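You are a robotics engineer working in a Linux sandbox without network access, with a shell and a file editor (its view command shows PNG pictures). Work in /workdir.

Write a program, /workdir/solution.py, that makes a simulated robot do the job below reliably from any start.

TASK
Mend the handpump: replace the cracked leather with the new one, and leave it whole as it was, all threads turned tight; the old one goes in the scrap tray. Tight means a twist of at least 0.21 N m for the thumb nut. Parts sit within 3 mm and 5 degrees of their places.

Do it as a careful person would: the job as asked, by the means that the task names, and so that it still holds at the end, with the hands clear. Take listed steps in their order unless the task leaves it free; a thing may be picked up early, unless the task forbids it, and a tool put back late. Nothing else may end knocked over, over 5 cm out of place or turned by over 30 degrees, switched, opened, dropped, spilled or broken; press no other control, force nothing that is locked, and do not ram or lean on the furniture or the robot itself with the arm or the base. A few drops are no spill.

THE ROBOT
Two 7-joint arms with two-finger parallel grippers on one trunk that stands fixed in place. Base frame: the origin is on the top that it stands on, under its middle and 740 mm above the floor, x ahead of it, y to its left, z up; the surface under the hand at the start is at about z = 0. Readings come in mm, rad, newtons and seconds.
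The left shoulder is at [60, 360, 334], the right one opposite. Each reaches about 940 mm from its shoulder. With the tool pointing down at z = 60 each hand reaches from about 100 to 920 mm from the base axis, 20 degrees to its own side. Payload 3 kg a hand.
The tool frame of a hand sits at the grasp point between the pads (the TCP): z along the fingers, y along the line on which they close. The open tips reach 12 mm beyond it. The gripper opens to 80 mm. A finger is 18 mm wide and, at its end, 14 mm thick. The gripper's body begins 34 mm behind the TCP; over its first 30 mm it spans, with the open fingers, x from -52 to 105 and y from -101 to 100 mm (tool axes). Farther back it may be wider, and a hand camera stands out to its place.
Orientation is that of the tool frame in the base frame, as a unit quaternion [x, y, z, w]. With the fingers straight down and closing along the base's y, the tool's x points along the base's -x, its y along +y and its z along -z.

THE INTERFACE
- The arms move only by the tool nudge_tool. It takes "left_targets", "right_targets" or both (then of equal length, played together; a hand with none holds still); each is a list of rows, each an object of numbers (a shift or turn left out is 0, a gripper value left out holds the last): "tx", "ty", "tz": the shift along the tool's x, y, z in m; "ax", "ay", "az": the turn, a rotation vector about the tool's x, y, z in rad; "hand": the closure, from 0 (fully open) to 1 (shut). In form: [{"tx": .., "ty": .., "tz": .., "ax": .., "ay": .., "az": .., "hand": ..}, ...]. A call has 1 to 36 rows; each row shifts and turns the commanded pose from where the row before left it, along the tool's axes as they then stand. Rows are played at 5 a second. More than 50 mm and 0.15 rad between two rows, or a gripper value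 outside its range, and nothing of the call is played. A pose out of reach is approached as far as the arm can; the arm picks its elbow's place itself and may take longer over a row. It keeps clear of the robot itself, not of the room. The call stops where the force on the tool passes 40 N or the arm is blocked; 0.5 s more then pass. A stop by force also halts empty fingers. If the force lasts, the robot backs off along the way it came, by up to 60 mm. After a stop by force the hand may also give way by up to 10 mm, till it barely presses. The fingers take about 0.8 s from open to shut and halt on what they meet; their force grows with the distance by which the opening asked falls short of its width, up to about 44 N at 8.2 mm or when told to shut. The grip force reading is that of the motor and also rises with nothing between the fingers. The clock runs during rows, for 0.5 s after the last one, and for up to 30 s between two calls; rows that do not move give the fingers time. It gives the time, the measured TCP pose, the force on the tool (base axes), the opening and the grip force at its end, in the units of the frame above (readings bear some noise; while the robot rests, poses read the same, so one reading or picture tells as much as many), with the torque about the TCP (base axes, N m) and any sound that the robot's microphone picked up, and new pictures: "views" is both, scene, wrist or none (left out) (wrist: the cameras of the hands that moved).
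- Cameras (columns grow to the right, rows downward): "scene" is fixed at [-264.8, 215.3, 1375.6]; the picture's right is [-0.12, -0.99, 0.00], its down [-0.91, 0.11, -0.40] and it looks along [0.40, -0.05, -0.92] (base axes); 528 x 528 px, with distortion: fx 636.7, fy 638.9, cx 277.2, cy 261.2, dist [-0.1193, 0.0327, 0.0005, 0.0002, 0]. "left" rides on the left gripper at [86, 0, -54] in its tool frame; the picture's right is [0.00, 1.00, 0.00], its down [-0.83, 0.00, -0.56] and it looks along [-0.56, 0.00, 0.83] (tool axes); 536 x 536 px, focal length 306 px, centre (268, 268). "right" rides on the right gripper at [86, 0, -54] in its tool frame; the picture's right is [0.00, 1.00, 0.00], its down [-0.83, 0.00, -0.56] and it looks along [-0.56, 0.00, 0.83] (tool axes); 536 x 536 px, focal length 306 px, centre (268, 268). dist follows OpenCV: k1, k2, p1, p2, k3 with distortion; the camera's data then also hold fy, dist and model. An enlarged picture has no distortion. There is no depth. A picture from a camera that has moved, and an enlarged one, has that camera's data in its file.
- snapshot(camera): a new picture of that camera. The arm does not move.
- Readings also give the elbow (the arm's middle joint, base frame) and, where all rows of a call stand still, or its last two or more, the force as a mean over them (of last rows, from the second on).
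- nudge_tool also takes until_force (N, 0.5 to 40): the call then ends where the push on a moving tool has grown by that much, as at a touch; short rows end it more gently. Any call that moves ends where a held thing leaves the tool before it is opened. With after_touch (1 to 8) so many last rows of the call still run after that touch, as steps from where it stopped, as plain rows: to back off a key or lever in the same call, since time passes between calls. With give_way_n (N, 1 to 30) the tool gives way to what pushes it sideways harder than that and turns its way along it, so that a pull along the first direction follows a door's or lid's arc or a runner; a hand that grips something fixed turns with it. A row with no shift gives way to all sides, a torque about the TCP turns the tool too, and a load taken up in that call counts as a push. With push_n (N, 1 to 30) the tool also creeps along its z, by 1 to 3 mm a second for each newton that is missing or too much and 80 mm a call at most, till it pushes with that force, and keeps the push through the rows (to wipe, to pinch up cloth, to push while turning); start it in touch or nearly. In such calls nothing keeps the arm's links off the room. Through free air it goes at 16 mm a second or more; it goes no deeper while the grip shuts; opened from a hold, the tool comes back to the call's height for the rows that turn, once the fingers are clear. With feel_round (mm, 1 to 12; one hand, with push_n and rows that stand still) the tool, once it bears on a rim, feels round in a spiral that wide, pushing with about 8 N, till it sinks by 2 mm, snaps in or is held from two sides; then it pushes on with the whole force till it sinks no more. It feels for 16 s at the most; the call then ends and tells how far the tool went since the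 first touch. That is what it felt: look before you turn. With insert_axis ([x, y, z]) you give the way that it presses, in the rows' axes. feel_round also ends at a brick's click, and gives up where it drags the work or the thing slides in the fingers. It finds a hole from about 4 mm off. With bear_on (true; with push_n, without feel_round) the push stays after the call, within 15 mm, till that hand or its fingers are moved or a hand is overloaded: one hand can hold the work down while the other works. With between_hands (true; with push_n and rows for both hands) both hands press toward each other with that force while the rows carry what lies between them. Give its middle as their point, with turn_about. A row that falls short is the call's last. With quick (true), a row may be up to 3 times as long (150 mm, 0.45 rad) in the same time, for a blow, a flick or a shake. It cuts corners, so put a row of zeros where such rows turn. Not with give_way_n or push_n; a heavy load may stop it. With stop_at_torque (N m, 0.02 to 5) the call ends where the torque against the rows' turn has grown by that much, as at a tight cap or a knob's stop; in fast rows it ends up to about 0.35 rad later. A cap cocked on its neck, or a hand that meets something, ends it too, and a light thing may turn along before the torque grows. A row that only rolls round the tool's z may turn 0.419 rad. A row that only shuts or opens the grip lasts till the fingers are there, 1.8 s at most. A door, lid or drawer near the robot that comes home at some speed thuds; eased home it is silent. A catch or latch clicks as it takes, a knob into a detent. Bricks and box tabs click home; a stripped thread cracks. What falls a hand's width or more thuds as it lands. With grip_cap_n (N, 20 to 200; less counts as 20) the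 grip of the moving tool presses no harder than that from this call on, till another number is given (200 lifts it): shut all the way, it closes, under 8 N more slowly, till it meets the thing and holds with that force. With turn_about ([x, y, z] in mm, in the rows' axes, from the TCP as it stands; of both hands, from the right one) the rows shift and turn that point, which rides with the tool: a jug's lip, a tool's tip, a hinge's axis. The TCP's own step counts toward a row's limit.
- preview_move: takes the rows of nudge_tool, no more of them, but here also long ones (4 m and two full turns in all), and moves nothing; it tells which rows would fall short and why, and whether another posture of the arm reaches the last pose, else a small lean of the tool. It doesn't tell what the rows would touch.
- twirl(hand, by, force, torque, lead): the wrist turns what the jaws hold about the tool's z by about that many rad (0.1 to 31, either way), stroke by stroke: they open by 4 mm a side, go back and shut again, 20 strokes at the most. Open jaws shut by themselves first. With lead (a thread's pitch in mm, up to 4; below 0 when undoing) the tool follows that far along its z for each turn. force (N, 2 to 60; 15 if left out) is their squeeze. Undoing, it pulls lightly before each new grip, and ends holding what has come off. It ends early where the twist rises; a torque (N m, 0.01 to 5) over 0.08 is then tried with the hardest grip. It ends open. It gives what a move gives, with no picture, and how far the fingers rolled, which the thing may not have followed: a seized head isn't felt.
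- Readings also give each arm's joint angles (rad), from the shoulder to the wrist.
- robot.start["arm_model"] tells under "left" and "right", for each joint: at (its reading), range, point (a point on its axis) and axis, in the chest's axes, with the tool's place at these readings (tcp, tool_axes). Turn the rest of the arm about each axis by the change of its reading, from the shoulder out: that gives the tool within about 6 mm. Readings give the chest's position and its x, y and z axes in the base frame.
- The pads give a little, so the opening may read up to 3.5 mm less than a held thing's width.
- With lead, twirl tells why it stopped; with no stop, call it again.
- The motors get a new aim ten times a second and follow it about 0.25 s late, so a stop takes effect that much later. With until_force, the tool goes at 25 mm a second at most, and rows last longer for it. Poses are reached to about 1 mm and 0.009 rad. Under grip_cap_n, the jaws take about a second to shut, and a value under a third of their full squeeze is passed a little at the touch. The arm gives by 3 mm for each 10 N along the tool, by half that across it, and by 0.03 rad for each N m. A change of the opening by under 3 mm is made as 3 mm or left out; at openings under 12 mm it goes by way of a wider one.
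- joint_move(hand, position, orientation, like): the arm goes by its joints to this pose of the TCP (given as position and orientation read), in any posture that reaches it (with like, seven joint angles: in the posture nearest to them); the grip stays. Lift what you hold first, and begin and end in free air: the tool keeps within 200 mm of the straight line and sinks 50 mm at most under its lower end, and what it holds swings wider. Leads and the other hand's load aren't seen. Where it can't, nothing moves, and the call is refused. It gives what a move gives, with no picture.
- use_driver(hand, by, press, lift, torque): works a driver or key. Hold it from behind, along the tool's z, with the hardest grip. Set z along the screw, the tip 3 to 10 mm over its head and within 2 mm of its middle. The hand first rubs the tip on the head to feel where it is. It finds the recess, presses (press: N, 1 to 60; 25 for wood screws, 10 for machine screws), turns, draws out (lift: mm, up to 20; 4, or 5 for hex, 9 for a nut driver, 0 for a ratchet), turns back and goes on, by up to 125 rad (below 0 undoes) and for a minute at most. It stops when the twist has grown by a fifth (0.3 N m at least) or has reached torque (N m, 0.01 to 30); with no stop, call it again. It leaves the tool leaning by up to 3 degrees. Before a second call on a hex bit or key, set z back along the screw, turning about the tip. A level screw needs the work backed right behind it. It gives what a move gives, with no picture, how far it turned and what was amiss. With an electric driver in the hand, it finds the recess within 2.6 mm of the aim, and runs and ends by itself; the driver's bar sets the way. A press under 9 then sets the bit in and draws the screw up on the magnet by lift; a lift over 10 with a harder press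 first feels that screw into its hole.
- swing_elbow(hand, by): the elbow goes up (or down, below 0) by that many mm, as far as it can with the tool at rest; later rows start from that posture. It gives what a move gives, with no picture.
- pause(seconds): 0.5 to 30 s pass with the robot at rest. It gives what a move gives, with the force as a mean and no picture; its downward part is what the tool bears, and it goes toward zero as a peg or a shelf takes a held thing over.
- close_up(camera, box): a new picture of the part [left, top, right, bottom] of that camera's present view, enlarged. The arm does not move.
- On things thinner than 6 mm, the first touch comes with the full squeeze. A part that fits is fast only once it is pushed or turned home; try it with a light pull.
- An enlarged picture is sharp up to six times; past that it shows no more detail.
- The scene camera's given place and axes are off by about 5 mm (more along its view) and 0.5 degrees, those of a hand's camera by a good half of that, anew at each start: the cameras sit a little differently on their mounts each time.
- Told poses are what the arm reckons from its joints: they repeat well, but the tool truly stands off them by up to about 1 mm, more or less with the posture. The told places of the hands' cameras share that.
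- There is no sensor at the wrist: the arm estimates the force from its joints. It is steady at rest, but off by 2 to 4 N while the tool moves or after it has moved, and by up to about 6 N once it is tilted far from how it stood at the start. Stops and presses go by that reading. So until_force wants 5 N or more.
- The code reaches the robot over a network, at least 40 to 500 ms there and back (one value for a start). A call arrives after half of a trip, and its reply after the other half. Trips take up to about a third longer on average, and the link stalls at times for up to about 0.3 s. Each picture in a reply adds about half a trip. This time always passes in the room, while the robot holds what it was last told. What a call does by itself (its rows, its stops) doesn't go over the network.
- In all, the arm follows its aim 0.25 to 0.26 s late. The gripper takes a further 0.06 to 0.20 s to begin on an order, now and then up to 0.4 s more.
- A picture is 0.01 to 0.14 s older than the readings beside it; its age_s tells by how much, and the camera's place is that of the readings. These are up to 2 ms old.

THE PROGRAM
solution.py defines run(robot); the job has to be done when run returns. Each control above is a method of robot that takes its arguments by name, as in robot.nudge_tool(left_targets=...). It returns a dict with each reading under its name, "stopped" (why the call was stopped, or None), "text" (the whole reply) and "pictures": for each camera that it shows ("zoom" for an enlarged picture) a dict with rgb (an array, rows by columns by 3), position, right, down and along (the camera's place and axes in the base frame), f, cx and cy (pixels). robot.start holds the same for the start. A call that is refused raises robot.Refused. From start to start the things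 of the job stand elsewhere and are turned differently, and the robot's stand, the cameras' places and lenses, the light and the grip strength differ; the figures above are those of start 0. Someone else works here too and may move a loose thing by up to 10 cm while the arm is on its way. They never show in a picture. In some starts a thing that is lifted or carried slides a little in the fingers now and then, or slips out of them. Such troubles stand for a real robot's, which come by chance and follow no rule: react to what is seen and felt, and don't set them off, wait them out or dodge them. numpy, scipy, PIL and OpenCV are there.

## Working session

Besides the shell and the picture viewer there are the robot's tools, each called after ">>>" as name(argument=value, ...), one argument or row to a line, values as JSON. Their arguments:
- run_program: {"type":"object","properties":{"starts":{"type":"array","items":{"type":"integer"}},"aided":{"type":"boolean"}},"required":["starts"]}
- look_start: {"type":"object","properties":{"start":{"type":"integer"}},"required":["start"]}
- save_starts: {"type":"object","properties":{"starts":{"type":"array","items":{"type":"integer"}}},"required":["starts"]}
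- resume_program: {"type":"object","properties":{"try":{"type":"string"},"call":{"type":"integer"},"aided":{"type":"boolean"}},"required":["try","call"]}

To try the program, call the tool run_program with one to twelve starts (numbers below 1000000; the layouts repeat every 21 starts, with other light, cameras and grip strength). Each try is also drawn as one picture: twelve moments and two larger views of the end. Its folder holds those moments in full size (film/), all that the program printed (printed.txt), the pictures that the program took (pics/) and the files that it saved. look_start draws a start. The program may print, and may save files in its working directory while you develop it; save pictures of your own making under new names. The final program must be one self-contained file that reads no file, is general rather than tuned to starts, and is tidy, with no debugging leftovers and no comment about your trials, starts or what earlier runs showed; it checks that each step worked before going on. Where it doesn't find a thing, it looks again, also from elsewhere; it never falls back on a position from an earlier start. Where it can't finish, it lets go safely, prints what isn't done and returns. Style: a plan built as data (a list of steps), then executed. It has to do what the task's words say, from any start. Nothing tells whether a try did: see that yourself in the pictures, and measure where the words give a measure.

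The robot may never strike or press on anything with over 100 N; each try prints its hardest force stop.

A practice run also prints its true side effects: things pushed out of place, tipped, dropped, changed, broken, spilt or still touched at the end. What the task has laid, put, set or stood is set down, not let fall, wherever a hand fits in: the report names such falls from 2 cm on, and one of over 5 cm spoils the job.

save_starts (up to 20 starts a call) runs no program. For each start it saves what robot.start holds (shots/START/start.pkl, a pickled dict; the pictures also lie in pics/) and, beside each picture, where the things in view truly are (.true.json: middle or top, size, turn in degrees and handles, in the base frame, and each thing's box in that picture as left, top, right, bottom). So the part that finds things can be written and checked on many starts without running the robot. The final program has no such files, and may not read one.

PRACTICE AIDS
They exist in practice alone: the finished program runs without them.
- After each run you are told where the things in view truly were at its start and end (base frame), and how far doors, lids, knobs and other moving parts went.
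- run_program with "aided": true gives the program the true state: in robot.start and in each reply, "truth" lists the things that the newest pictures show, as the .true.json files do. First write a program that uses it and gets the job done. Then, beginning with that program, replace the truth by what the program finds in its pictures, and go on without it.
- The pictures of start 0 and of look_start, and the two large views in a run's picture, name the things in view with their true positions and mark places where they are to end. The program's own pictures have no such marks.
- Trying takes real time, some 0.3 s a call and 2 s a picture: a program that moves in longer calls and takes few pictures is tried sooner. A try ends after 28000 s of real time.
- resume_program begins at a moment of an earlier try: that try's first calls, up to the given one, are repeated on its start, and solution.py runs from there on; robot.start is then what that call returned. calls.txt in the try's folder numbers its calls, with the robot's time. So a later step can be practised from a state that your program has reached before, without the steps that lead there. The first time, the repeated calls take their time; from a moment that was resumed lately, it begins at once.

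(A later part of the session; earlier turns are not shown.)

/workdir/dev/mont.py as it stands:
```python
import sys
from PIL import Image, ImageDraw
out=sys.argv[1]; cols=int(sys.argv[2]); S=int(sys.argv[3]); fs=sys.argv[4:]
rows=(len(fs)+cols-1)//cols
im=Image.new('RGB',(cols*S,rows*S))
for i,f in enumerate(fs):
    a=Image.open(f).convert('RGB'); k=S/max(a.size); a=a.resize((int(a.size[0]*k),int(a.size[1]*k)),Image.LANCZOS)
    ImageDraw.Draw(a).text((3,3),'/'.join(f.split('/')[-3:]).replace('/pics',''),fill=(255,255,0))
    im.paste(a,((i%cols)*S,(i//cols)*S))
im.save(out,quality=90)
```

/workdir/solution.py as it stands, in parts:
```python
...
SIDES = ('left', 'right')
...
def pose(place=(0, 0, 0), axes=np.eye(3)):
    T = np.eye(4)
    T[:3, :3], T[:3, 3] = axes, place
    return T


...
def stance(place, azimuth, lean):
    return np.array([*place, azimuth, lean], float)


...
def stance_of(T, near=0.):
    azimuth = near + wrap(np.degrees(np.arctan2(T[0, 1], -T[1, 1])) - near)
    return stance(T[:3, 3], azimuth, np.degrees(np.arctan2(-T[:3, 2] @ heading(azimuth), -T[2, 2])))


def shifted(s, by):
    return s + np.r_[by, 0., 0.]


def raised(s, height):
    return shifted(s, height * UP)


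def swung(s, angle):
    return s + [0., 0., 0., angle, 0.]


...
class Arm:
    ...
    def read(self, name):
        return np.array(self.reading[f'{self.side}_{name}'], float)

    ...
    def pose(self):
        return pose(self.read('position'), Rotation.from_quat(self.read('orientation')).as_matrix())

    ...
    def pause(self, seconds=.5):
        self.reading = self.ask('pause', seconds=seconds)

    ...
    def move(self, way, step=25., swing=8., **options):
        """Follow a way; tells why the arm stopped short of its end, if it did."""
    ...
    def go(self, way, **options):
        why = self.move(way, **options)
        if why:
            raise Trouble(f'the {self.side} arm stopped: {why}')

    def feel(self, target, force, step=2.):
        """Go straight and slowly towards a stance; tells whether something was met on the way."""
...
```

```bash
cd /workdir; ls runs/014_start0/pics | wc -l; for s in 0 3 4; do echo == $s; grep -v "snaps.*None $\|close.*None $" runs/014_start$s/log.txt | grep -v "^  File\|^    [a-z~^]" | tail -18 | cut -c1-230; done
```

```text
44
== 0
#48 nudge l t176.4 r29 [186.2   17.7  100.9  -29.13  24.77] e[ 0.3  -0.39 -3.32] lag0.43 F[ 4.  -3.4 -8.9] Tz0.13 w26.1 g44 
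#49 nudge l t183.7 r29 [185.9   17.9  101.2  -29.26  24.9 ] e[ 0.02 -0.13 -3.33] lag0.30 F[  4.2  -4.1 -10.8] Tz-0.01 w27.0 g44 
#50 nudge l t190.9 r29 [185.9   17.6  101.4  -29.47  24.99] e[ 0.05 -0.5  -3.4 ] lag0.09 F[ 2.8 -2.8 -5.6] Tz0.00 w26.4 g44 
#51 nudge l t198.2 r29 [185.6   18.2  101.9  -29.16  25.15] e[-0.25  0.13 -3.21] lag0.40 F[  3.   -3.5 -10.2] Tz-0.02 w27.0 g45 
#52 nudge l t205.5 r29 [185.9   17.8  102.2  -29.18  24.82] e[ 0.02 -0.25 -3.23] lag0.38 F[ 3.6 -5.4 -8.8] Tz-0.12 w26.1 g44 
#53 nudge l t213.3 r29 [186.1   17.7  102.8  -29.39  25.02] e[ 0.22 -0.41 -2.98] lag0.17 F[ 3.8 -3.8 -9.4] Tz-0.05 w27.0 g45 
#54 nudge l t220.7 r29 [186.2   17.6  102.7  -29.14  25.12] e[ 0.3  -0.49 -3.36] lag0.42 F[ 4.5 -3.6 -8.2] Tz0.13 w26.1 g44 
#55 nudge l t227.9 r29 [185.8   18.   103.5  -29.44  25.08] e[-0.07 -0.01 -2.87] lag0.12 F[ 2.9 -2.3 -9.2] Tz-0.11 w27.0 g44 
#56 nudge l t235.3 r29 [186.    17.9  103.6  -29.26  24.79] e[ 0.1  -0.19 -3.04] lag0.30 F[ 2.8 -3.5 -8.2] Tz0.06 w26.1 g45 
#57 nudge l t242.7 r29 [185.7   17.7  107.3  -29.72  25.36] e[-0.22 -0.37  0.35] lag-0.16 F[ 0.6 -1.2  0.6] Tz-0.03 w27.0 g44 
   > unscrew left right nut [185.42  18.16  96.5  -74.56  25.  ] 45.0 -> (7.4 0.0 15.9 y16.5 t155.0) [0.3s]
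#58 nudge l t244.2 r3 [184.4   18.6  115.2  -29.67  25.76] e[-1.46  0.5  -2.26] lag-0.11 F[-1.8 -5.4 -6.2] Tz-0.23 w27.0 g44 
#59 nudge l t249.6 r22 [ 299.5  -120.     42.3   -45.08   24.95] e[-0.47 -0.03 -0.18] lag-0.08 F[ 0.6 -0.5  1.1] Tz0.06 w0.0 g32 ['stopped in row 22 (left hand): the held thing left the tool; the commanded pose is now the measured
   !! carry left right nut (7.4 0.0 15.9 y16.5 t155.0) . . -> the left arm stopped: stopped in row 22 (left hand): the held thing left the tool; the commanded pose is now the measured one
Traceback (most recent call last):
<run_path>.Trouble: the left arm stopped: stopped in row 22 (left hand): the held thing left the tool; the commanded pose is now the measured one

== 3
#49 nudge l t156.3 r29 [185.7  -31.8  101.2  -29.99  24.93] e[-0.09 -0.08 -2.99] lag0.06 F[  1.7  -1.9 -10.1] Tz-0.03 w26.2 g46 
#50 nudge l t163.8 r29 [186.1  -32.1  101.3  -29.9   25.08] e[ 0.28 -0.36 -3.2 ] lag0.15 F[ 2.1 -2.4 -9.6] Tz-0.04 w27.2 g46 
#51 nudge l t170.8 r29 [185.7  -31.9  101.6  -30.02  24.85] e[-0.18 -0.16 -3.22] lag0.03 F[ 2.4 -2.1 -8.4] Tz-0.06 w26.2 g45 
#52 nudge l t178.0 r29 [185.5  -31.8  101.9  -29.9   25.08] e[-0.31 -0.08 -3.27] lag0.15 F[ 1.8 -2.  -7.9] Tz-0.05 w27.2 g46 
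#53 nudge l t184.9 r29 [186.1  -31.9  102.5  -29.89  24.73] e[ 0.31 -0.16 -2.99] lag0.16 F[  2.5  -1.2 -10.1] Tz0.10 w26.2 g46 
#54 nudge l t192.5 r29 [185.8  -31.8  102.8  -29.94  25.13] e[ 0.   -0.05 -2.91] lag0.10 F[ 1.2 -1.7 -9.6] Tz0.01 w27.2 g46 
#55 nudge l t199.5 r29 [186.1  -32.1  102.8  -29.98  24.95] e[ 0.29 -0.4  -3.27] lag0.07 F[ 2.8 -3.2 -7.4] Tz0.07 w26.2 g46 
#56 nudge l t206.5 r29 [186.3  -32.   103.3  -30.    25.07] e[ 0.5  -0.28 -3.08] lag0.04 F[ 2.3 -3.1 -9.6] Tz-0.16 w27.2 g46 
#57 nudge l t213.5 r29 [185.5  -32.   103.4  -29.86  25.17] e[-0.33 -0.26 -3.29] lag0.19 F[ 2.1 -0.1 -8.4] Tz-0.01 w26.2 g46 
#58 nudge l t220.7 r29 [185.6  -32.1  106.9  -30.22  25.07] e[-0.28 -0.37 -0.11] lag-0.17 F[-0.8 -0.1 -0.1] Tz-0.16 w27.2 g46 
   > unscrew left right nut [185.78 -31.4   96.5  -75.05  25.  ] 45.0 -> (7.4 -0.0 15.9 y16.5 t155.0) [0.3s]
#59 nudge l t221.8 r3 [184.5  -31.7  115.7  -30.36  25.53] e[-1.32  0.   -1.82] lag-0.31 F[-2.3 -1.2 -5.4] Tz-0.27 w27.2 g46 
#60 nudge l t225.4 r20 [ 205.4  -124.4   104.6   -74.89   25.03] e[-4.57 25.59 62.06] lag0.12 F[-1.4  1.   1.1] Tz-0.09 w0.0 g33 ['heard: thud', 'stopped in row 16 (left hand): the held thing left the tool; the commanded pose is n
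   !! carry left right nut (7.4 -0.0 15.9 y16.5 t155.0) . . -> the left arm stopped: stopped in row 16 (left hand): the held thing left the tool; the commanded pose is now the measured one
Traceback (most recent call last):
<run_path>.Trouble: the left arm stopped: stopped in row 16 (left hand): the held thing left the tool; the commanded pose is now the measured one

== 4
#55 nudge l t202.5 r29 [185.6  -31.5  102.7  -29.3   24.95] e[-0.78  0.16 -3.33] lag0.25 F[ 1.9 -2.7 -9.1] Tz-0.02 w26.6 g47 
#56 nudge l t209.6 r29 [186.2  -31.8  103.2  -29.37  24.78] e[-0.22 -0.13 -3.14] lag0.19 F[ 2.8 -3.5 -9.4] Tz-0.12 w27.0 g47 
#57 nudge l t216.6 r29 [185.9  -31.5  103.5  -29.61  24.9 ] e[-0.46  0.18 -3.2 ] lag-0.05 F[  1.9  -3.7 -11.2] Tz-0.13 w26.3 g47 
#58 nudge l t223.9 r29 [186.1  -31.4  107.1  -29.52  25.04] e[-0.36  0.27  0.09] lag0.04 F[ 1.2 -1.4  1.8] Tz-0.02 w27.0 g47 
   > unscrew left right nut [186.92 -31.61  96.5  -74.56  25.  ] 45.0 -> (7.4 0.0 15.9 y16.5 t155.0) [0.3s]
#59 nudge l t225.1 r3 [185.3  -31.2  115.2  -29.55  25.52] e[-1.1   0.44 -2.32] lag0.01 F[-0.9 -3.5 -4.9] Tz-0.15 w27.0 g47 
#60 nudge l t230.9 r26 [ 150.   -150.     42.1   -74.75   25.05] e[ 0.05 -0.02 -0.39] lag0.25 F[ 2.1 -0.3  1.4] Tz0.17 w27.0 g47 
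#61 close l tNone thumb n[150 -150 35] y-130 t0 
      fit see_held 1 (149.9 -149.7 43.0 y-75.0 t0.2) share 0.91 n 39 moved [-0.3  -0.04  0.94] err [0.57 0.17 0.09 0.36 0.29 0.01]
   > see_held left right nut (7.4 0.0 15.9 y16.5 t155.0) . -> (6.7 0.0 15.2 y16.4 t155.2) abs (149.9 -149.7 25.5 y-89.7 t0.2) [0.1s]
#62 nudge l t231.9 r1 [ 149.9  -150.2    30.    -75.25   25.05] e[-0.22  0.02 -0.55] lag-0.25 F[ 1.7 -0.7  0.8] Tz0.13 w27.0 g47 
#63 nudge l t234.4 r10 [ 149.9  -150.2    17.8   -75.15   25.15] e[-0.23  0.06  6.22] lag-0.15 F[ 1.2 -0.5  1.5] Tz0.04 w27.0 g47 ["stopped in row 9 (left hand): the force on the tool changed by as much as was asked; the commanded
   > carry left right nut (7.4 0.0 15.9 y16.5 t155.0) . . -> (6.7 0.0 15.2 y16.4 t155.2) [0.1s]
#64 nudge l t236.2 r7 [ 152.8  -161.9    43.2   -75.15   25.15] e[ -4.9   16.77 -38.13] lag-0.15 F[-0.2  0.5 -0.1] Tz-0.16 w40.0 g0 ["left hand out of reach, approached as far as the arm can: row 5 (row 5: the arm would meet the r
Traceback (most recent call last):
<run_path>.Trouble: the left arm stopped: out of reach
```

```bash
cd /workdir && for s in 1 2 9; do echo == $s; sed -n '/=== step 3/,$p' runs/014_start$s/log.txt | grep -v "snaps.*None $\|close.*None $\|joint " | grep -v "^  File\|^    [a-z~^]" | cut -c1-230; done
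```

```text
== 1
=== step 3 ('pump', 'bench') after call 124
   > route pump (185.8 -70.3 74.0 y-90.2 t0.0) . -> Route right c2.5 half 0 near [185.79 -70.27 183.   -60.19 -55.  ] far [420. 150. 109. -30. -55.] [1.0s]
#125 nudge r t525.8 r1 [ 297.5  -301.6   472.9   179.77  -30.81] e[-0.23  0.24 -0.04] lag-0.08 F[ 0.4 -1.9 -1. ] Tz-0.21 w76.0 g0 
#128 close r tNone  
   > examine . pump (185.8 -70.3 74.0 y-90.2 t0.0) -> (185.9 -70.5 74.0 y-89.5 t0.0) share 0.74 n 81 [0.1s]
#129 nudge r t531.8 r1 [163.   -32.2  215.2  -59.37 -55.13] e[ 0.02 -0.53  0.69] lag0.08 F[ 2.6  2.2 -1.2] Tz-0.62 w76.0 g0 
#130 nudge r t535.6 r11 [185.4  -70.2  183.1  -59.53 -55.06] e[-0.48  0.27  0.13] lag-0.08 F[ 1.7  3.6 -2. ] Tz-0.54 w76.0 g0 
   > reach_for right pump . -> [185.92 -70.48 183.   -59.45 -55.  ] (-89.1 -0.5 62.9 y45.2 t124.9) [0.1s]
#131 nudge r t537.3 r2 [185.6  -70.2  182.9  -59.3  -55.07] e[-0.28  0.27 -0.07] lag0.15 F[ 1.5  3.6 -1.6] Tz-0.59 w51.5 g36 
#132 nudge r t539.6 r7 [185.5  -70.5  208.9  -59.44 -55.09] e[-0.39 -0.02 -0.06] lag0.01 F[ 1.3  0.5 -8.3] Tz-0.71 w51.5 g36 
#133 nudge r t545.9 r27 [419.4  150.4  134.3  -29.77 -55.04] e[-0.6   0.4   0.24] lag0.23 F[-0.5  2.1 -7.4] Tz-0.57 w51.5 g36 
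#134 close r tNone brass p[429 155 107] y-60 t0 
      fit see_held 1 (418.6 150.8 134.7 y-30.0 t0.8) share 0.82 n 63 moved [-1.36 -0.34  0.51] err [0.08 0.09 0.25 0.08 0.09 0.1 ]
   > see_held right pump (-89.1 -0.5 62.9 y45.2 t124.9) . -> (-90.3 -0.2 60.3 y45.8 t124.2) abs (417.3 151.4 25.7 y-59.7 t0.8) [0.1s]
#135 nudge r t547.7 r1 [420.3  150.4  122.2  -29.72 -55.82] e[-0.36  1.01 -0.38] lag0.34 F[ 0.7  2.2 -7.6] Tz-0.66 w51.5 g36 
#136 nudge r t550.6 r10 [420.8  149.5  109.   -29.72 -55.57] e[0.19 0.08 5.36] lag0.34 F[ 1.7  1.8 -5.4] Tz-0.49 w51.5 g36 ["stopped in row 10 (right hand): the force on the tool changed by as much as was asked; the commanded pose
   > carry right pump (-89.1 -0.5 62.9 y45.2 t124.9) . . -> (-90.3 -0.2 60.3 y45.8 t124.2) [0.1s]
#137 nudge r t553.1 r7 [370.   178.4  148.7  -29.7  -55.85] e[-0.52  0.    0.37] lag0.36 F[ 0.9  2.3 -1.6] Tz-0.82 w75.7 g0 
#142 snaps l tNone brass p[431 155 82] y-60 t0 
#143 snaps r tNone  
=== step 4 ('cracked leather', 'tray') after call 143
   > route cracked leather (185.8 -70.3 70.0 y-90.2 t0.0) . -> Route right c2.5 half 0 near [185.79 -70.27  88.   179.81 -15.  ] far [184.28 143.55  22.   176.08 -15.  ] [5.8s]
#144 nudge r t569.4 r1 [ 297.9  -301.9   473.2   179.95  -30.74] e[ 0.17 -0.06  0.26] lag0.07 F[-0.2 -0.5  0.7] Tz-0.14 w43.7 g0 
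#147 close r tNone  
   > examine . cracked leather (185.8 -70.3 70.0 y-90.2 t0.0) -> (186.5 -70.1 70.0 y-89.4 t0.0) share 0.92 n 70 [0.1s]
#148 nudge r t574.9 r1 [ 200.7   -69.3   141.4  -179.64  -15.06] e[-0.06  0.61  0.26] lag-0.23 F[-0.3 -0.9  1.1] Tz-0.19 w43.7 g0 
#149 nudge r t578.1 r11 [ 186.1   -69.7    88.4  -179.64  -15.06] e[-0.42  0.36  0.39] lag-0.23 F[ 1.9 -0.7  0. ] Tz-0.17 w43.7 g0 
   > reach_for right cracked leather . -> [186.48 -70.09  88.   180.59 -15.  ] (-5.1 -0.4 17.7 y-90.2 t164.9) [0.1s]
#150 nudge r t579.6 r2 [ 186.2   -70.1    88.3  -179.17  -14.95] e[-0.32 -0.04  0.29] lag0.24 F[-1.3 -3.6  2.4] Tz-0.27 w20.7 g36 
#151 nudge r t581.1 r7 [ 185.8   -69.9    90.8  -179.19  -15.06] e[ -0.65   0.16 -23.22] lag0.22 F[ 0.2 -2.6  0.1] Tz-0.34 w20.7 g37 ["stopped in row 3 (right hand): the force on the tool changed by as much as was asked; the comma
   !! carry right cracked leather (-5.1 -0.4 17.7 y-90.2 t164.9) . . -> the cracked leather does not come free
Traceback (most recent call last):
<run_path>.Trouble: the cracked leather does not come free

== 2
=== step 3 ('pump', 'bench') after call 113
   > route pump (185.7 -19.8 74.0 y-90.2 t0.0) . -> Route left c2.9 half 0 near [185.73 -19.84 183.    89.79 -48.  ] far [450. 270. 109.  90. -48.] [1.2s]
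#114 nudge l t469.8 r1 [ 297.6   301.6   472.8  -179.67  -31.12] e[-0.1  -0.26 -0.08] lag0.09 F[-2.8  1.7  1.1] Tz0.09 w76.0 g0 
#118 close l tNone  
   > examine . pump (185.7 -19.8 74.0 y-90.2 t0.0) -> (185.9 -19.6 74.0 y-90.0 t0.0) share 0.90 n 88 [0.1s]
#119 nudge l t475.8 r1 [186.   -60.8  220.    89.78 -48.09] e[ 0.22 -0.37  0.18] lag-0.18 F[-2.1  2.1  2.5] Tz0.10 w76.0 g0 
#120 nudge l t478.7 r11 [185.4  -22.   185.7   90.04 -47.88] e[-0.41 -2.44  2.69] lag0.09 F[-0.6 -4.4  7.4] Tz0.45 w76.2 g0 
   > reach_for left pump . -> [185.85 -19.58 183.    89.95 -48.  ] (-81.2 1.8 76.7 y-179.9 t132.1) [0.3s]
#121 nudge l t480.6 r2 [185.4  -21.1  185.1   89.82 -47.91] e[-0.41 -1.54  2.09] lag-0.13 F[-4.5 -3.5  4.8] Tz0.01 w51.8 g47 
#122 nudge l t482.7 r7 [185.5  -19.8  209.2   89.81 -47.8 ] e[-0.31 -0.23  0.2 ] lag-0.14 F[-1.3  3.  -8. ] Tz0.01 w51.8 g47 
#123 nudge l t489.0 r28 [449.9  269.8  133.5   90.33 -47.98] e[-0.06 -0.26 -0.5 ] lag0.33 F[-1.   0.4 -6. ] Tz0.09 w51.8 g46 
#124 close l tNone brass p[461 273 104] y-89 t1 cracked[187 -19 81] y-90 t0 
      fit see_held 1 (449.7 271.2 131.5 y90.4 t1.6) share 0.97 n 66 moved [-1.07  0.62  0.65] err [0.07 0.1  0.3  0.12 0.09 0.17]
   > see_held left pump (-81.2 1.8 76.7 y-179.9 t132.1) . -> (-83.3 1.3 73.3 y179.6 t130.6) abs (451.3 268.5 22.5 y-89.4 t1.6) [0.1s]
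#125 nudge l t490.2 r1 [449.   269.   125.4   89.82 -49.07] e[0.34 0.45 0.41] lag0.08 F[-1.1  1.1 -3.8] Tz0.15 w51.8 g47 
#126 nudge l t492.8 r10 [448.5  268.1  111.5   89.85 -49.14] e[-0.16 -0.49  5.51] lag0.12 F[-0.5  1.3 -2.1] Tz0.22 w51.8 g46 ["stopped in row 10 (left hand): the force on the tool changed by as much as was asked; the commanded pos
   > carry left pump (-81.2 1.8 76.7 y-179.9 t132.1) . . -> (-83.3 1.3 73.3 y179.6 t130.6) [0.1s]
#127 nudge l t495.1 r7 [448.2  216.   157.3   89.85 -49.14] e[-0.24  0.54  0.23] lag0.12 F[ 0.2  3.  -1. ] Tz0.35 w75.8 g0 
#130 snaps l tNone brass p[461 271 82] y-90 t0 
#131 snaps r tNone  
=== step 4 ('cracked leather', 'tray') after call 131
   > route cracked leather (185.7 -19.8 70.0 y-90.2 t0.0) . -> Route right c1.8 half 0 near [185.73 -19.84  88.    14.79   0.  ] far [221.01 189.19  22.    27.51   0.  ] [6.3s]
#132 nudge r t506.8 r1 [ 297.6  -301.4   472.6  -179.98  -30.66] e[-0.15  0.38 -0.43] lag0.12 F[-1.   0.4  1.3] Tz0.33 w43.8 g0 
#135 close r tNone  
   > examine . cracked leather (185.7 -19.8 70.0 y-90.2 t0.0) -> (186.0 -19.4 70.0 y-89.7 t0.0) share 0.96 n 69 [0.1s]
#136 nudge r t512.9 r1 [185.9  -19.3  142.4   15.29   0.13] e[-0.02  0.08 -0.6 ] lag-0.04 F[-1.   0.8  1. ] Tz-0.04 w43.8 g0 
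#137 nudge r t515.9 r11 [185.6  -19.1   87.8   15.29   0.13] e[-0.32  0.28 -0.2 ] lag-0.04 F[0.4 1.5 1.1] Tz-0.03 w43.8 g0 
   > reach_for right cracked leather . -> [185.96 -19.39  88.    15.32  -0.  ] (0.3 0.3 17.8 y105.0 t179.8) [0.1s]
#138 nudge r t517.3 r2 [185.5  -19.7   87.8   15.06   0.11] e[-0.42 -0.32 -0.2 ] lag-0.26 F[ 0.7 -3.2  3. ] Tz-0.01 w20.4 g47 
#139 nudge r t519.4 r7 [185.9  -19.8  113.9   15.29   0.13] e[-0.02 -0.42 -0.1 ] lag-0.04 F[-1.   0.5 -0.8] Tz0.19 w20.8 g47 
#140 nudge r t520.9 r21 [185.9  -17.6  198.6   14.82  -0.01] e[ -35.14 -206.81  151.6 ] lag-12.69 F[-0.7  1.  -0.3] Tz0.02 w0.0 g36 ['stopped in row 6 (right hand): the held thing left the tool; the commanded pose is now the measu
   !! carry right cracked leather (0.3 0.3 17.8 y105.0 t179.8) . . -> the right arm stopped: stopped in row 6 (right hand): the held thing left the tool; the commanded pose is now the measured one
Traceback (most recent call last):
<run_path>.Trouble: the right arm stopped: stopped in row 6 (right hand): the held thing left the tool; the commanded pose is now the measured one

== 9
=== step 3 ('pump', 'bench') after call 122
   > route pump (186.3 30.2 74.0 y-89.5 t0.0) . -> Route left c2.9 half 0 near [186.3   30.16 183.    90.55 -55.  ] far [450. 420. 109.  90. -55.] [1.9s]
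#123 nudge l t514.0 r1 [297.7  301.8  472.8  179.89 -30.8 ] e[-0.04  0.01 -0.2 ] lag-0.26 F[-0.3  1.9  0.4] Tz0.11 w76.0 g0 ['head pan, tilt: [-0.093, 1.201]']
#127 close l tNone  
   > examine . pump (186.3 30.2 74.0 y-89.5 t0.0) -> (187.2 31.0 74.0 y-90.1 t0.0) share 0.67 n 72 [0.1s]
#128 nudge l t521.1 r1 [186.9  -13.3  214.    90.04 -55.16] e[-0.22  0.73 -0.55] lag0.11 F[-0.4 -1.3  1.3] Tz0.04 w76.0 g0 ['head pan, tilt: [-0.093, 1.201]']
#129 nudge l t524.1 r11 [187.3   31.1  183.7   90.07 -55.09] e[0.12 0.07 0.69] lag0.15 F[ 0.9 -2.   8.4] Tz0.25 w76.2 g0 ['head pan, tilt: [-0.093, 1.201]']
   > reach_for left pump . -> [187.19  31.02 183.    89.93 -55.  ] (-90.0 0.2 62.7 y-179.7 t124.9) [0.2s]
#130 nudge l t526.1 r2 [186.9   31.2  182.9   90.07 -55.09] e[-0.28  0.17 -0.11] lag0.15 F[ 1.5 -1.7  2.5] Tz0.20 w51.8 g45 ['head pan, tilt: [-0.093, 1.201]']
#131 nudge l t528.4 r7 [186.8   31.   208.7   90.07 -55.09] e[-0.38 -0.04 -0.3 ] lag0.14 F[ 0.2 -0.6 -3.8] Tz0.16 w51.8 g45 ['head pan, tilt: [-0.093, 1.201]']
#132 nudge l t535.8 r33 [450.4  419.5  134.2   89.85 -55.12] e[ 0.36 -0.53  0.23] lag-0.14 F[ 0.6 -0.2 -4. ] Tz0.10 w51.8 g45 ['head pan, tilt: [-0.093, 1.201]']
#133 close l tNone brass p[461 418 107] y-90 t0 cracked[450 418 32] y-90 t0 
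      fit see_held 1 (450.0 417.1 135.2 y90.0 t0.5) share 0.86 n 55 moved [-2.3   0.24  1.73] err [0.06 0.1  0.29 0.12 0.08 0.14]
   > see_held left pump (-90.0 0.2 62.7 y-179.7 t124.9) . -> (-90.0 0.5 59.7 y-179.8 t124.9) abs (451.0 417.1 26.2 y-90.2 t0.5) [0.1s]
#134 nudge l t537.3 r1 [449.8  422.3  121.7   89.78 -55.09] e[ 0.26 -0.06 -0.26] lag-0.32 F[ 0.   0.8 -4.1] Tz0.03 w51.8 g45 ['head pan, tilt: [-0.093, 1.201]']
#135 nudge l t539.7 r10 [450.1  422.1  112.9   89.93 -55.09] e[ 0.55 -0.29  9.97] lag-0.17 F[-0.1 -1.3 -3.2] Tz0.33 w51.8 g45 ['head pan, tilt: [-0.093, 1.201]', "stopped in row 8 (left hand): the force on the tool changed by as m
   !! carry left pump (-90.0 0.2 62.7 y-179.7 t124.9) . . -> the pump did not come to rest
Traceback (most recent call last):
<run_path>.Trouble: the pump did not come to rest
```

```bash
cd /workdir; for s in 0 1 2 3 4 9; do mkdir -p dev/keep/014_start$s; cp -r runs/014_start$s/pics runs/014_start$s/looks.pkl dev/keep/014_start$s/; done; grep "#64" runs/014_start4/log.txt; ls runs/014_start9/pics | tail -4; ls runs/014_start9/film; a=$(ls runs/014_start9/pics/*.png | tail -2); b=$(ls runs/014_start1/pics/*zoom.png | tail -3); c=$(ls runs/014_start2/pics/*zoom.png | tail -3); python3 dev/mont.py dev/v.jpg 4 480 $a $b $c
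```

```text
#64 nudge l t236.2 r7 [ 152.8  -161.9    43.2   -75.15   25.15] e[ -4.9   16.77 -38.13] lag-0.15 F[-0.2  0.5 -0.1] Tz-0.16 w40.0 g0 ["left hand out of reach, approached as far as the arm can: row 5 (row 5: the arm would meet the robot's body; short by 14.0 mm and 0.0 rad)"]
166_zoom.json
166_zoom.png
173_zoom.json
173_zoom.png
00_0s.png
01_28s.png
02_53s.png
03_85s.png
04_113s.png
05_140s.png
06_182s.png
07_238s.png
08_298s.png
09_382s.png
10_449s.png
11_540s.png
```

View /workdir/dev/v.jpg

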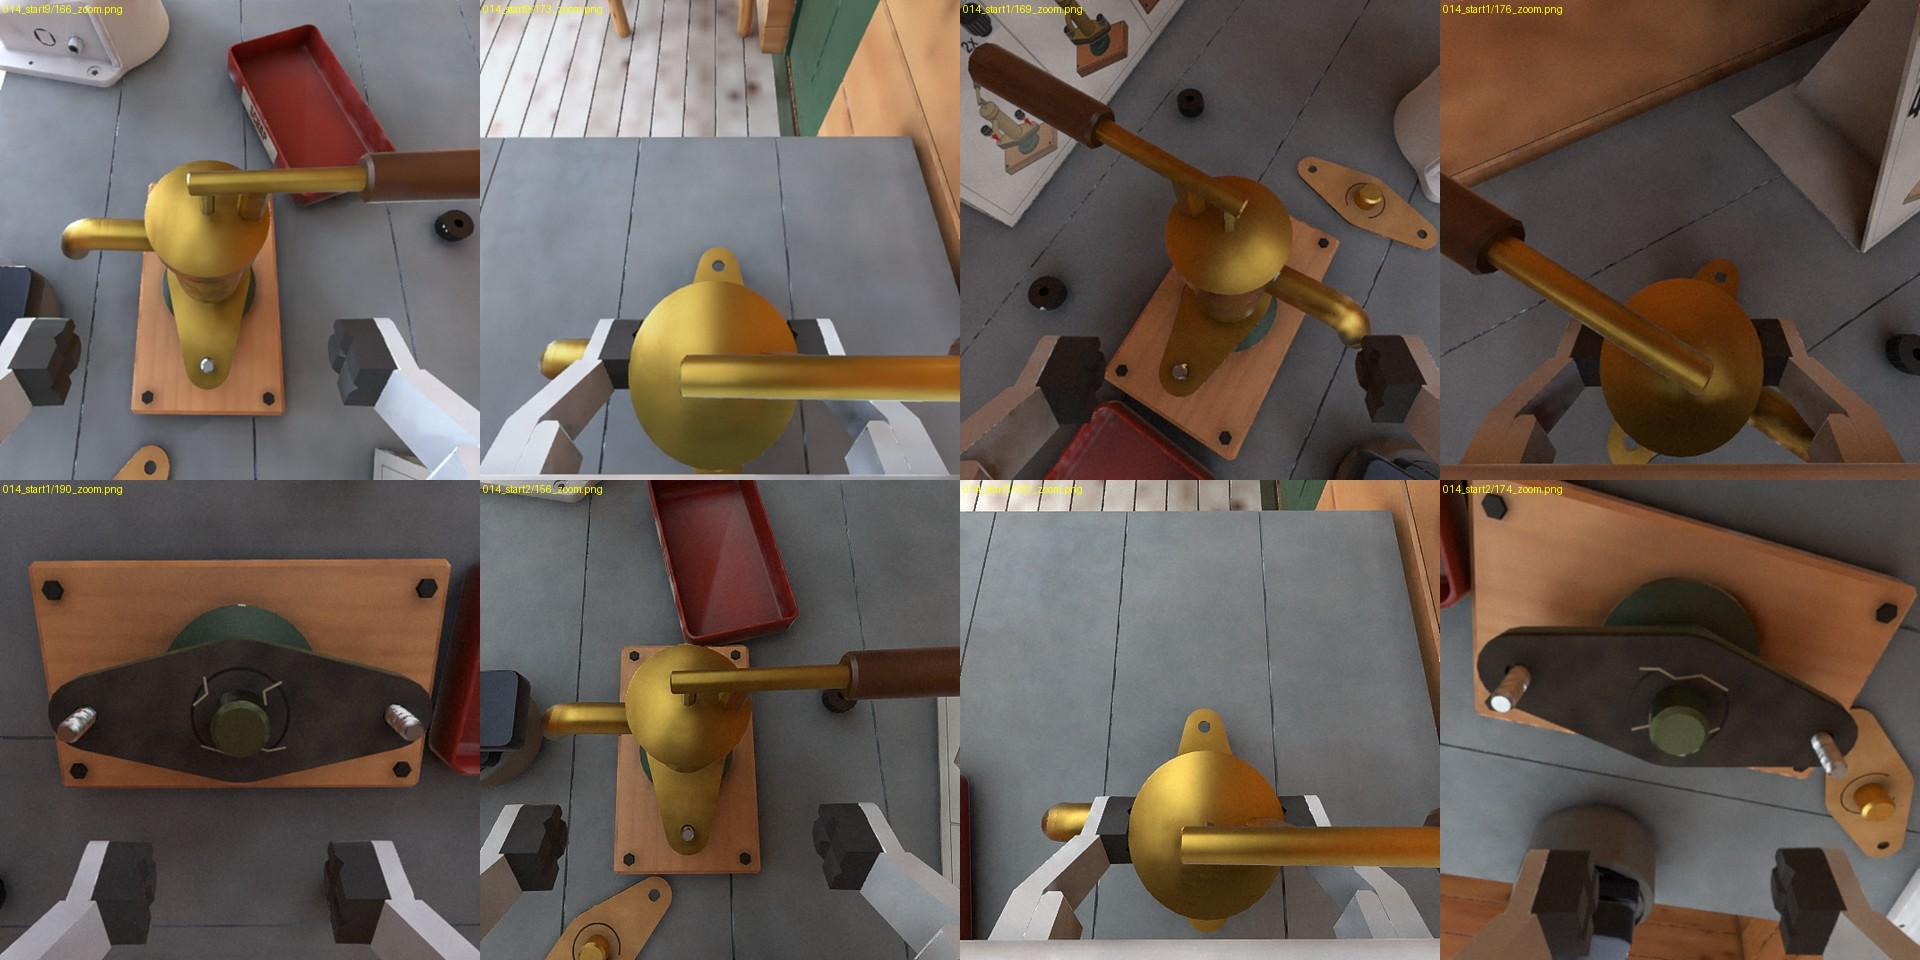

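View /workdir/runs/014_start9/film.png

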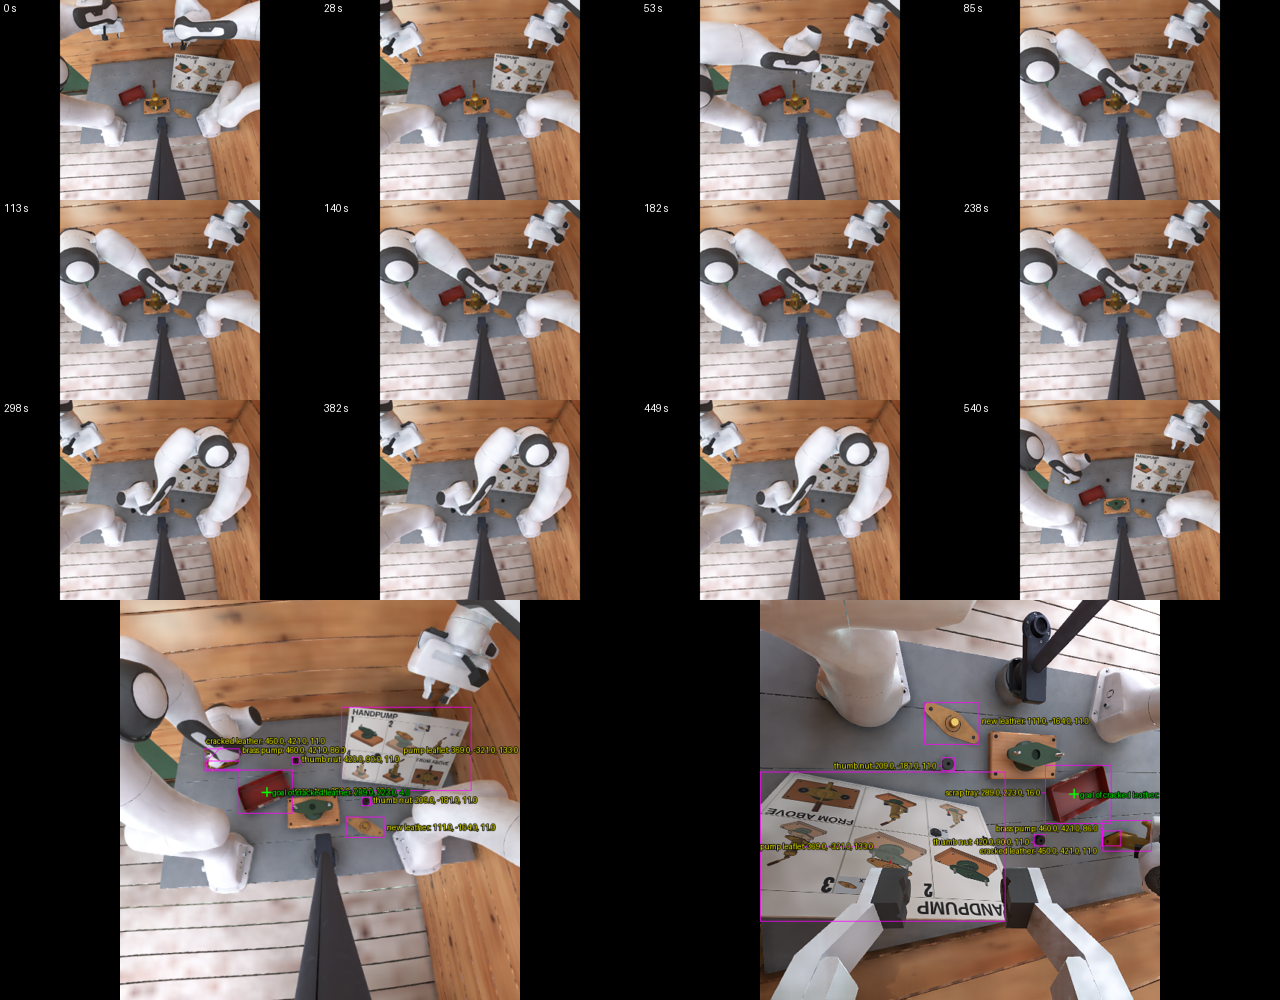

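```bash
cd /workdir && cat > dev/x2.py <<'EOF'

np.set_printoptions(precision=2, suppress=True, linewidth=220)
class Bare(Arm):
    def __init__(s, robot, side):
        s.robot, s.side, s.reading = robot, side, robot.start
        s.aim, s.stance = s.pose, stance_of(s.pose)
    def show(s, tag='', pic=False):
        t = ''
        if pic:
            o = 'left' if s.side == 'right' else 'right'
            tr = {(x['name'], tuple(x['centre'])): x for c in (s.side, o) for x in s.robot.snapshot(camera=c).get('truth', []) if 'centre' in x}
            t = ' '.join('%s%s y%s t%s' % (x['name'][:7], x['centre'], x['yaw'], x.get('tilt')) for x in tr.values() if x['name'][:3] in WATCH)
        print(tag, stance_of(s.pose), 'e', s.pose[:3, 3] - s.aim[:3, 3], 'F', s.read('wrist_force'), 'T', s.read('wrist_torque'), 'w', s.width, [l[:60] for l in s.reading['text'].split('\n') if l.startswith(('heard', 'stopped'))], t)
WATCH = ('bra', 'cra')
def busy(robot):
    return min((Bare(robot, s) for s in SIDES), key=lambda a: a.pose[2, 3])
EOF
cat > dev/x3.py <<'EOF'
def run(robot):
    a = busy(robot); a.pause(); a.show('start', True)
    a.go([0., 0., a.stance, a.stance]); a.show('shut')
    for i in range(16):
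        s = raised(a.stance, 1 if i < 10 else 2); why = a.move([s, s, s]); a.show(i, i in (3, 9, 15))
        if why: break
EOF
cat src/[a-e]_*.py dev/x2.py dev/x3.py > solution.py
```

```text
(no output)
```

>>> resume_program(
  try="014_start9",
  call=129,
  aided=true,
)

```text
start 9: the program ran to its end; ended at 554 s after 26 calls; force stops 0; side effects: rp body is still touched; picture: runs/015_start9/film.png
truly, at the start (base frame, mm): new leather middle [111.0, -164.0, 11.0], turned 61.0 degrees; brass pump middle [197.0, 30.0, 156.0], turned -90.0 degrees; thumb nut middle [186.0, 92.0, 89.0], turned -90.0 degrees; thumb nut middle [186.0, -32.0, 89.0], turned -90.0 degrees; scrap top [289.0, 223.0, 4.0], turned -69.0 degrees; pump leaflet middle [369.0, -321.0, 133.0], turned -102.0 degrees
truly, at the end (base frame, mm): new leather middle [111.0, -164.0, 11.0], turned 61.0 degrees; brass pump middle [197.0, 30.0, 178.0], turned -90.0 degrees; thumb nut middle [420.0, 90.0, 11.0], turned -49.0 degrees; thumb nut middle [209.0, -181.0, 11.0], turned -128.0 degrees; cracked leather middle [186.0, 30.0, 81.0], turned -90.0 degrees; scrap top [289.0, 223.0, 4.0], turned -69.0 degrees; scrap tray middle [289.0, 223.0, 16.0], turned -69.0 degrees; pump leaflet middle [369.0, -321.0, 133.0], turned -102.0 degrees
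start [187.5   31.1  183.7   90.08 -55.13] e [ 0.  -0.1 -0.3] F [ 1.4 -2.   6.2] T [-0.39  0.52  0.26] w 76.0 [] brass p[197.0, 30.0, 156.0] y-90.0 t0
shut [186.9   31.   182.8   90.04 -54.98] e [-0.6 -0.2 -1.2] F [ 0.  -0.8  4. ] T [-0.43  0.52  0.15] w 51.8 [] 
0 [186.7   31.7  183.3   90.03 -54.98] e [-0.8   0.53 -1.7 ] F [ 0.3 -2.1 -1. ] T [-0.11  0.3   0.12] w 51.8 [] 
1 [186.8   31.3  184.    90.11 -55.01] e [-0.7   0.09 -1.94] F [ 0.6 -1.4 -1.5] T [-0.19  0.32  0.12] w 51.8 [] 
2 [187.1   31.3  185.3   90.14 -54.94] e [-0.4   0.06 -1.72] F [ 0.4 -1.4 -5.9] T [-0.3   0.28  0.18] w 51.8 [] 
3 [187.2   31.2  186.4   90.14 -55.09] e [-0.3  -0.   -1.62] F [-0.1 -0.6 -5.4] T [-0.36  0.29  0.17] w 51.8 [] brass p[197.0, 30.0, 159.0] y-90.0 t0
4 [186.9   31.   187.7   90.11 -55.01] e [-0.6  -0.17 -1.32] F [ 0.1 -1.2 -4.1] T [-0.33  0.25  0.18] w 51.8 [] 
5 [186.9   31.5  188.3   90.11 -55.01] e [-0.6   0.28 -1.66] F [ 0.  -1.6 -4.2] T [-0.32  0.23  0.16] w 51.8 [] 
6 [187.    31.7  189.6   90.11 -55.01] e [-0.5   0.52 -1.36] F [ 0.4 -1.8 -4.9] T [-0.2   0.3   0.09] w 51.8 [] 
7 [186.8   31.6  191.    90.11 -55.01] e [-0.7   0.39 -1.04] F [-0.6 -1.8 -4.5] T [-0.25  0.22  0.1 ] w 51.8 [] 
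8 [186.7   30.9  191.6   90.11 -55.01] e [-0.8  -0.27 -1.44] F [ 0.4 -2.1 -4.3] T [-0.22  0.24  0.09] w 51.8 [] 
9 [187.1   31.5  192.7   90.14 -54.94] e [-0.4   0.28 -1.29] F [-0.6 -1.2 -3.9] T [-0.28  0.06 -0.01] w 51.8 [] brass p[197.0, 30.0, 166.0] y-90.0 t0 cracked[186.0, 30.0, 81.0] y-90.0 t0
10 [187.    31.   194.3   90.11 -55.01] e [-0.5  -0.15 -1.69] F [-1.4 -1.2 -4.7] T [-0.27  0.11 -0.03] w 51.8 [] 
11 [187.    31.5  195.8   90.11 -55.01] e [-0.5   0.28 -2.21] F [-1.8 -1.  -5.2] T [-0.4  -0.01 -0.04] w 51.8 [] 
12 [187.2   31.9  198.6   90.03 -54.98] e [-0.3   0.75 -1.41] F [-0.2 -0.3 -4.9] T [-0.28  0.25  0.16] w 51.8 [] 
13 [186.9   31.2  200.3   90.14 -55.09] e [-0.6  -0.02 -1.73] F [ 0.4  0.  -5.4] T [-0.36  0.3   0.21] w 51.8 [] 
14 [187.1   31.6  202.1   90.14 -55.09] e [-0.4   0.36 -1.87] F [ 0.1  0.7 -5.3] T [-0.37  0.32  0.15] w 51.8 [] 
15 [186.8   30.9  204.8   90.11 -55.01] e [-0.7  -0.27 -1.17] F [ 0.  -0.5 -4.8] T [-0.25  0.23  0.2 ] w 51.8 [] brass p[197.0, 30.0, 178.0] y-90.0 t0 cracked[186.0, 30.0, 81.0] y-90.0 t0
```

>>> resume_program(
  try="014_start1",
  call=149,
  aided=true,
)

```text
start 1: the program ran to its end; ended at 610 s after 26 calls; force stops 0; side effects: rp worn is still touched; picture: runs/016_start1/film.png
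truly, at the start (base frame, mm): new leather middle [120.0, -231.0, 11.0], turned -6.0 degrees; brass pump middle [197.0, -70.0, 156.0], turned -90.0 degrees; thumb nut middle [186.0, -8.0, 89.0], turned -90.0 degrees; thumb nut middle [186.0, -132.0, 89.0], turned -90.0 degrees; cracked leather middle [186.0, -70.0, 81.0], turned -90.0 degrees; scrap top [185.0, 143.0, 4.0], turned -94.0 degrees; pump leaflet middle [518.0, -236.0, 133.0], turned -86.0 degrees
truly, at the end (base frame, mm): new leather middle [120.0, -231.0, 11.0], turned -6.0 degrees; brass pump middle [431.0, 155.0, 82.0], turned -60.0 degrees; thumb nut middle [330.0, 0.0, 11.0], turned -80.0 degrees; thumb nut middle [331.0, -241.0, 11.0], turned -101.0 degrees; cracked leather middle [186.0, -70.0, 96.0], turned -90.0 degrees; scrap top [185.0, 143.0, 4.0], turned -94.0 degrees; scrap tray middle [185.0, 143.0, 16.0], turned -94.0 degrees; pump leaflet middle [518.0, -236.0, 133.0], turned -86.0 degrees
start [ 186.5   -70.     88.3  -179.64  -15.06] e [ 0.2 -0.1  0.1] F [ 1.7 -0.7  0. ] T [ 0.23 -0.01 -0.18] w 43.7 [] brass p[431.0, 155.0, 82.0] y-60.0 t0 cracked[186.0, -70.0, 81.0] y-90.0 t0
shut [ 186.4   -70.3    88.2  -179.52  -14.95] e [ 0.1 -0.4  0. ] F [ 1.7 -4.7  0.5] T [ 0.11 -0.17 -0.13] w 20.7 [] 
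0 [ 186.4   -70.3    88.4  -179.53  -15.06] e [ 0.13 -0.4  -0.84] F [ 2.3 -0.6 -0.4] T [ 0.35 -0.14 -0.11] w 20.7 [] 
1 [ 186.4   -70.3    88.7  -179.53  -15.06] e [ 0.09 -0.4  -1.46] F [ 3.9  0.1 -3.4] T [ 0.39 -0.11 -0.19] w 20.7 [] 
2 [ 186.2   -70.     89.2  -179.53  -15.06] e [-0.08 -0.1  -2.01] F [ 3.1  0.8 -4.5] T [ 0.1  -0.04 -0.12] w 20.7 [] 
3 [ 186.    -70.1    90.2  -179.52  -15.06] e [-0.35 -0.2  -2.03] F [ 0.4 -2.1 -2.4] T [ 0.29 -0.04 -0.29] w 20.7 [] brass p[431.0, 155.0, 82.0] y-60.0 t0 cracked[186.0, -70.0, 83.0] y-90.0 t0
4 [ 186.4   -70.1    91.5  -179.53  -15.06] e [ 0.11 -0.2  -1.67] F [ 0.7 -0.1 -8.3] T [ 0.06 -0.32 -0.36] w 20.7 [] 
5 [ 186.2   -70.2    92.3  -179.53  -15.06] e [-0.06 -0.3  -1.92] F [ 1.1 -2.7 -2.3] T [ 0.15 -0.22 -0.3 ] w 20.7 [] 
6 [ 186.2   -70.1    93.   -179.53  -15.06] e [-0.13 -0.2  -2.23] F [  4.2   1.4 -13.1] T [ 0.06 -0.25 -0.35] w 20.7 [] 
7 [ 185.9   -69.9    94.1  -179.52  -15.06] e [-0.37  0.   -2.08] F [ 1.4 -1.6 -2.6] T [ 0.35 -0.13 -0.4 ] w 21.1 [] 
8 [ 186.    -70.1    95.2  -179.53  -15.17] e [-0.34 -0.2  -2.  ] F [-1.7 -0.8 -9.8] T [ 0.04 -0.18 -0.38] w 20.7 [] 
9 [ 186.2   -70.2    95.9  -179.53  -14.95] e [-0.11 -0.3  -2.34] F [  1.2  -0.4 -10.2] T [ 0.37 -0.26 -0.33] w 20.7 [] brass p[431.0, 155.0, 82.0] y-60.0 t0 cracked[186.0, -70.0, 88.0] y-90.0 t0
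10 [ 186.4   -70.2    97.6  -179.53  -15.06] e [ 0.08 -0.3  -2.61] F [ 1.8 -0.3 -8.5] T [-0.05 -0.25 -0.34] w 20.7 [] 
11 [ 186.2   -70.     99.3  -179.53  -15.06] e [-0.13 -0.1  -2.87] F [  3.5   2.2 -14.7] T [ 0.05 -0.29 -0.33] w 20.7 [] 
12 [ 185.8   -70.2   101.2  -179.53  -15.06] e [-0.47 -0.3  -3.06] F [  3.8   4.4 -19. ] T [ 0.02 -0.19 -0.32] w 20.7 [] 
13 [ 185.8   -70.1   103.3  -179.53  -14.95] e [-0.48 -0.2  -2.92] F [ -0.7   3.  -18. ] T [ 0.02 -0.27 -0.34] w 20.7 [] 
14 [ 186.1   -70.    105.4  -179.53  -15.06] e [-0.19 -0.1  -2.79] F [ 0.3  0.4 -2.6] T [-0.05 -0.18 -0.36] w 20.7 [] 
15 [ 186.2   -70.1   106.8  -179.53  -15.06] e [-0.1  -0.2  -3.35] F [  1.5   5.2 -22.3] T [ 0.05 -0.17 -0.27] w 20.7 [] brass p[431.0, 155.0, 82.0] y-60.0 t0 cracked[186.0, -70.0, 96.0] y-90.0 t0
```

```bash
cd /workdir; ls runs | tail -3
```

```text
014_start9
015_start9
016_start1
```

```bash
cd /workdir && cat > dev/x3.py <<'EOF'
WATCH=('cra',)
def run(robot):
    a = busy(robot); a.pause(); g = stance((186.3,-70.1,88),-179.4,-15)
    def trial(tag, s, **k):
        a.go([44., raised(s, 0), s, 0., 0., s, s], **k); F0 = a.read('wrist_force'); print(tag, 'shut e', a.pose[:3,3]-s[:3], F0, a.read('wrist_torque'), a.width)
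        out = []
        for h in (3, 6, 9, 12):
            t = raised(s, h); a.move([t, t, t], step=3.); out.append('%.1f/%.0f' % (a.pose[2,3]-t[2], a.read('wrist_force')[2]))
        a.show('   ' + ' '.join(out), True)
        a.feel(raised(s, 1.5), 15., step=3.); a.go([44., 44.])
    trial('same', g)
    for d in ((0,-.8,0),(0,.8,0),(-.8,0,0),(.8,0,0)):
        trial(str(d), shifted(g, d))
    for az in (8, 15, -15):
        trial('az%d' % az, swung(g, az))
    trial('lean0', g + [0,0,0,0,15])
    trial('low', g + [0,0,-3,0,15])
    trial('cap', g, grip_cap_n=20)
EOF
cat src/[a-e]_*.py dev/x2.py dev/x3.py > solution.py
```

```text
(no output)
```

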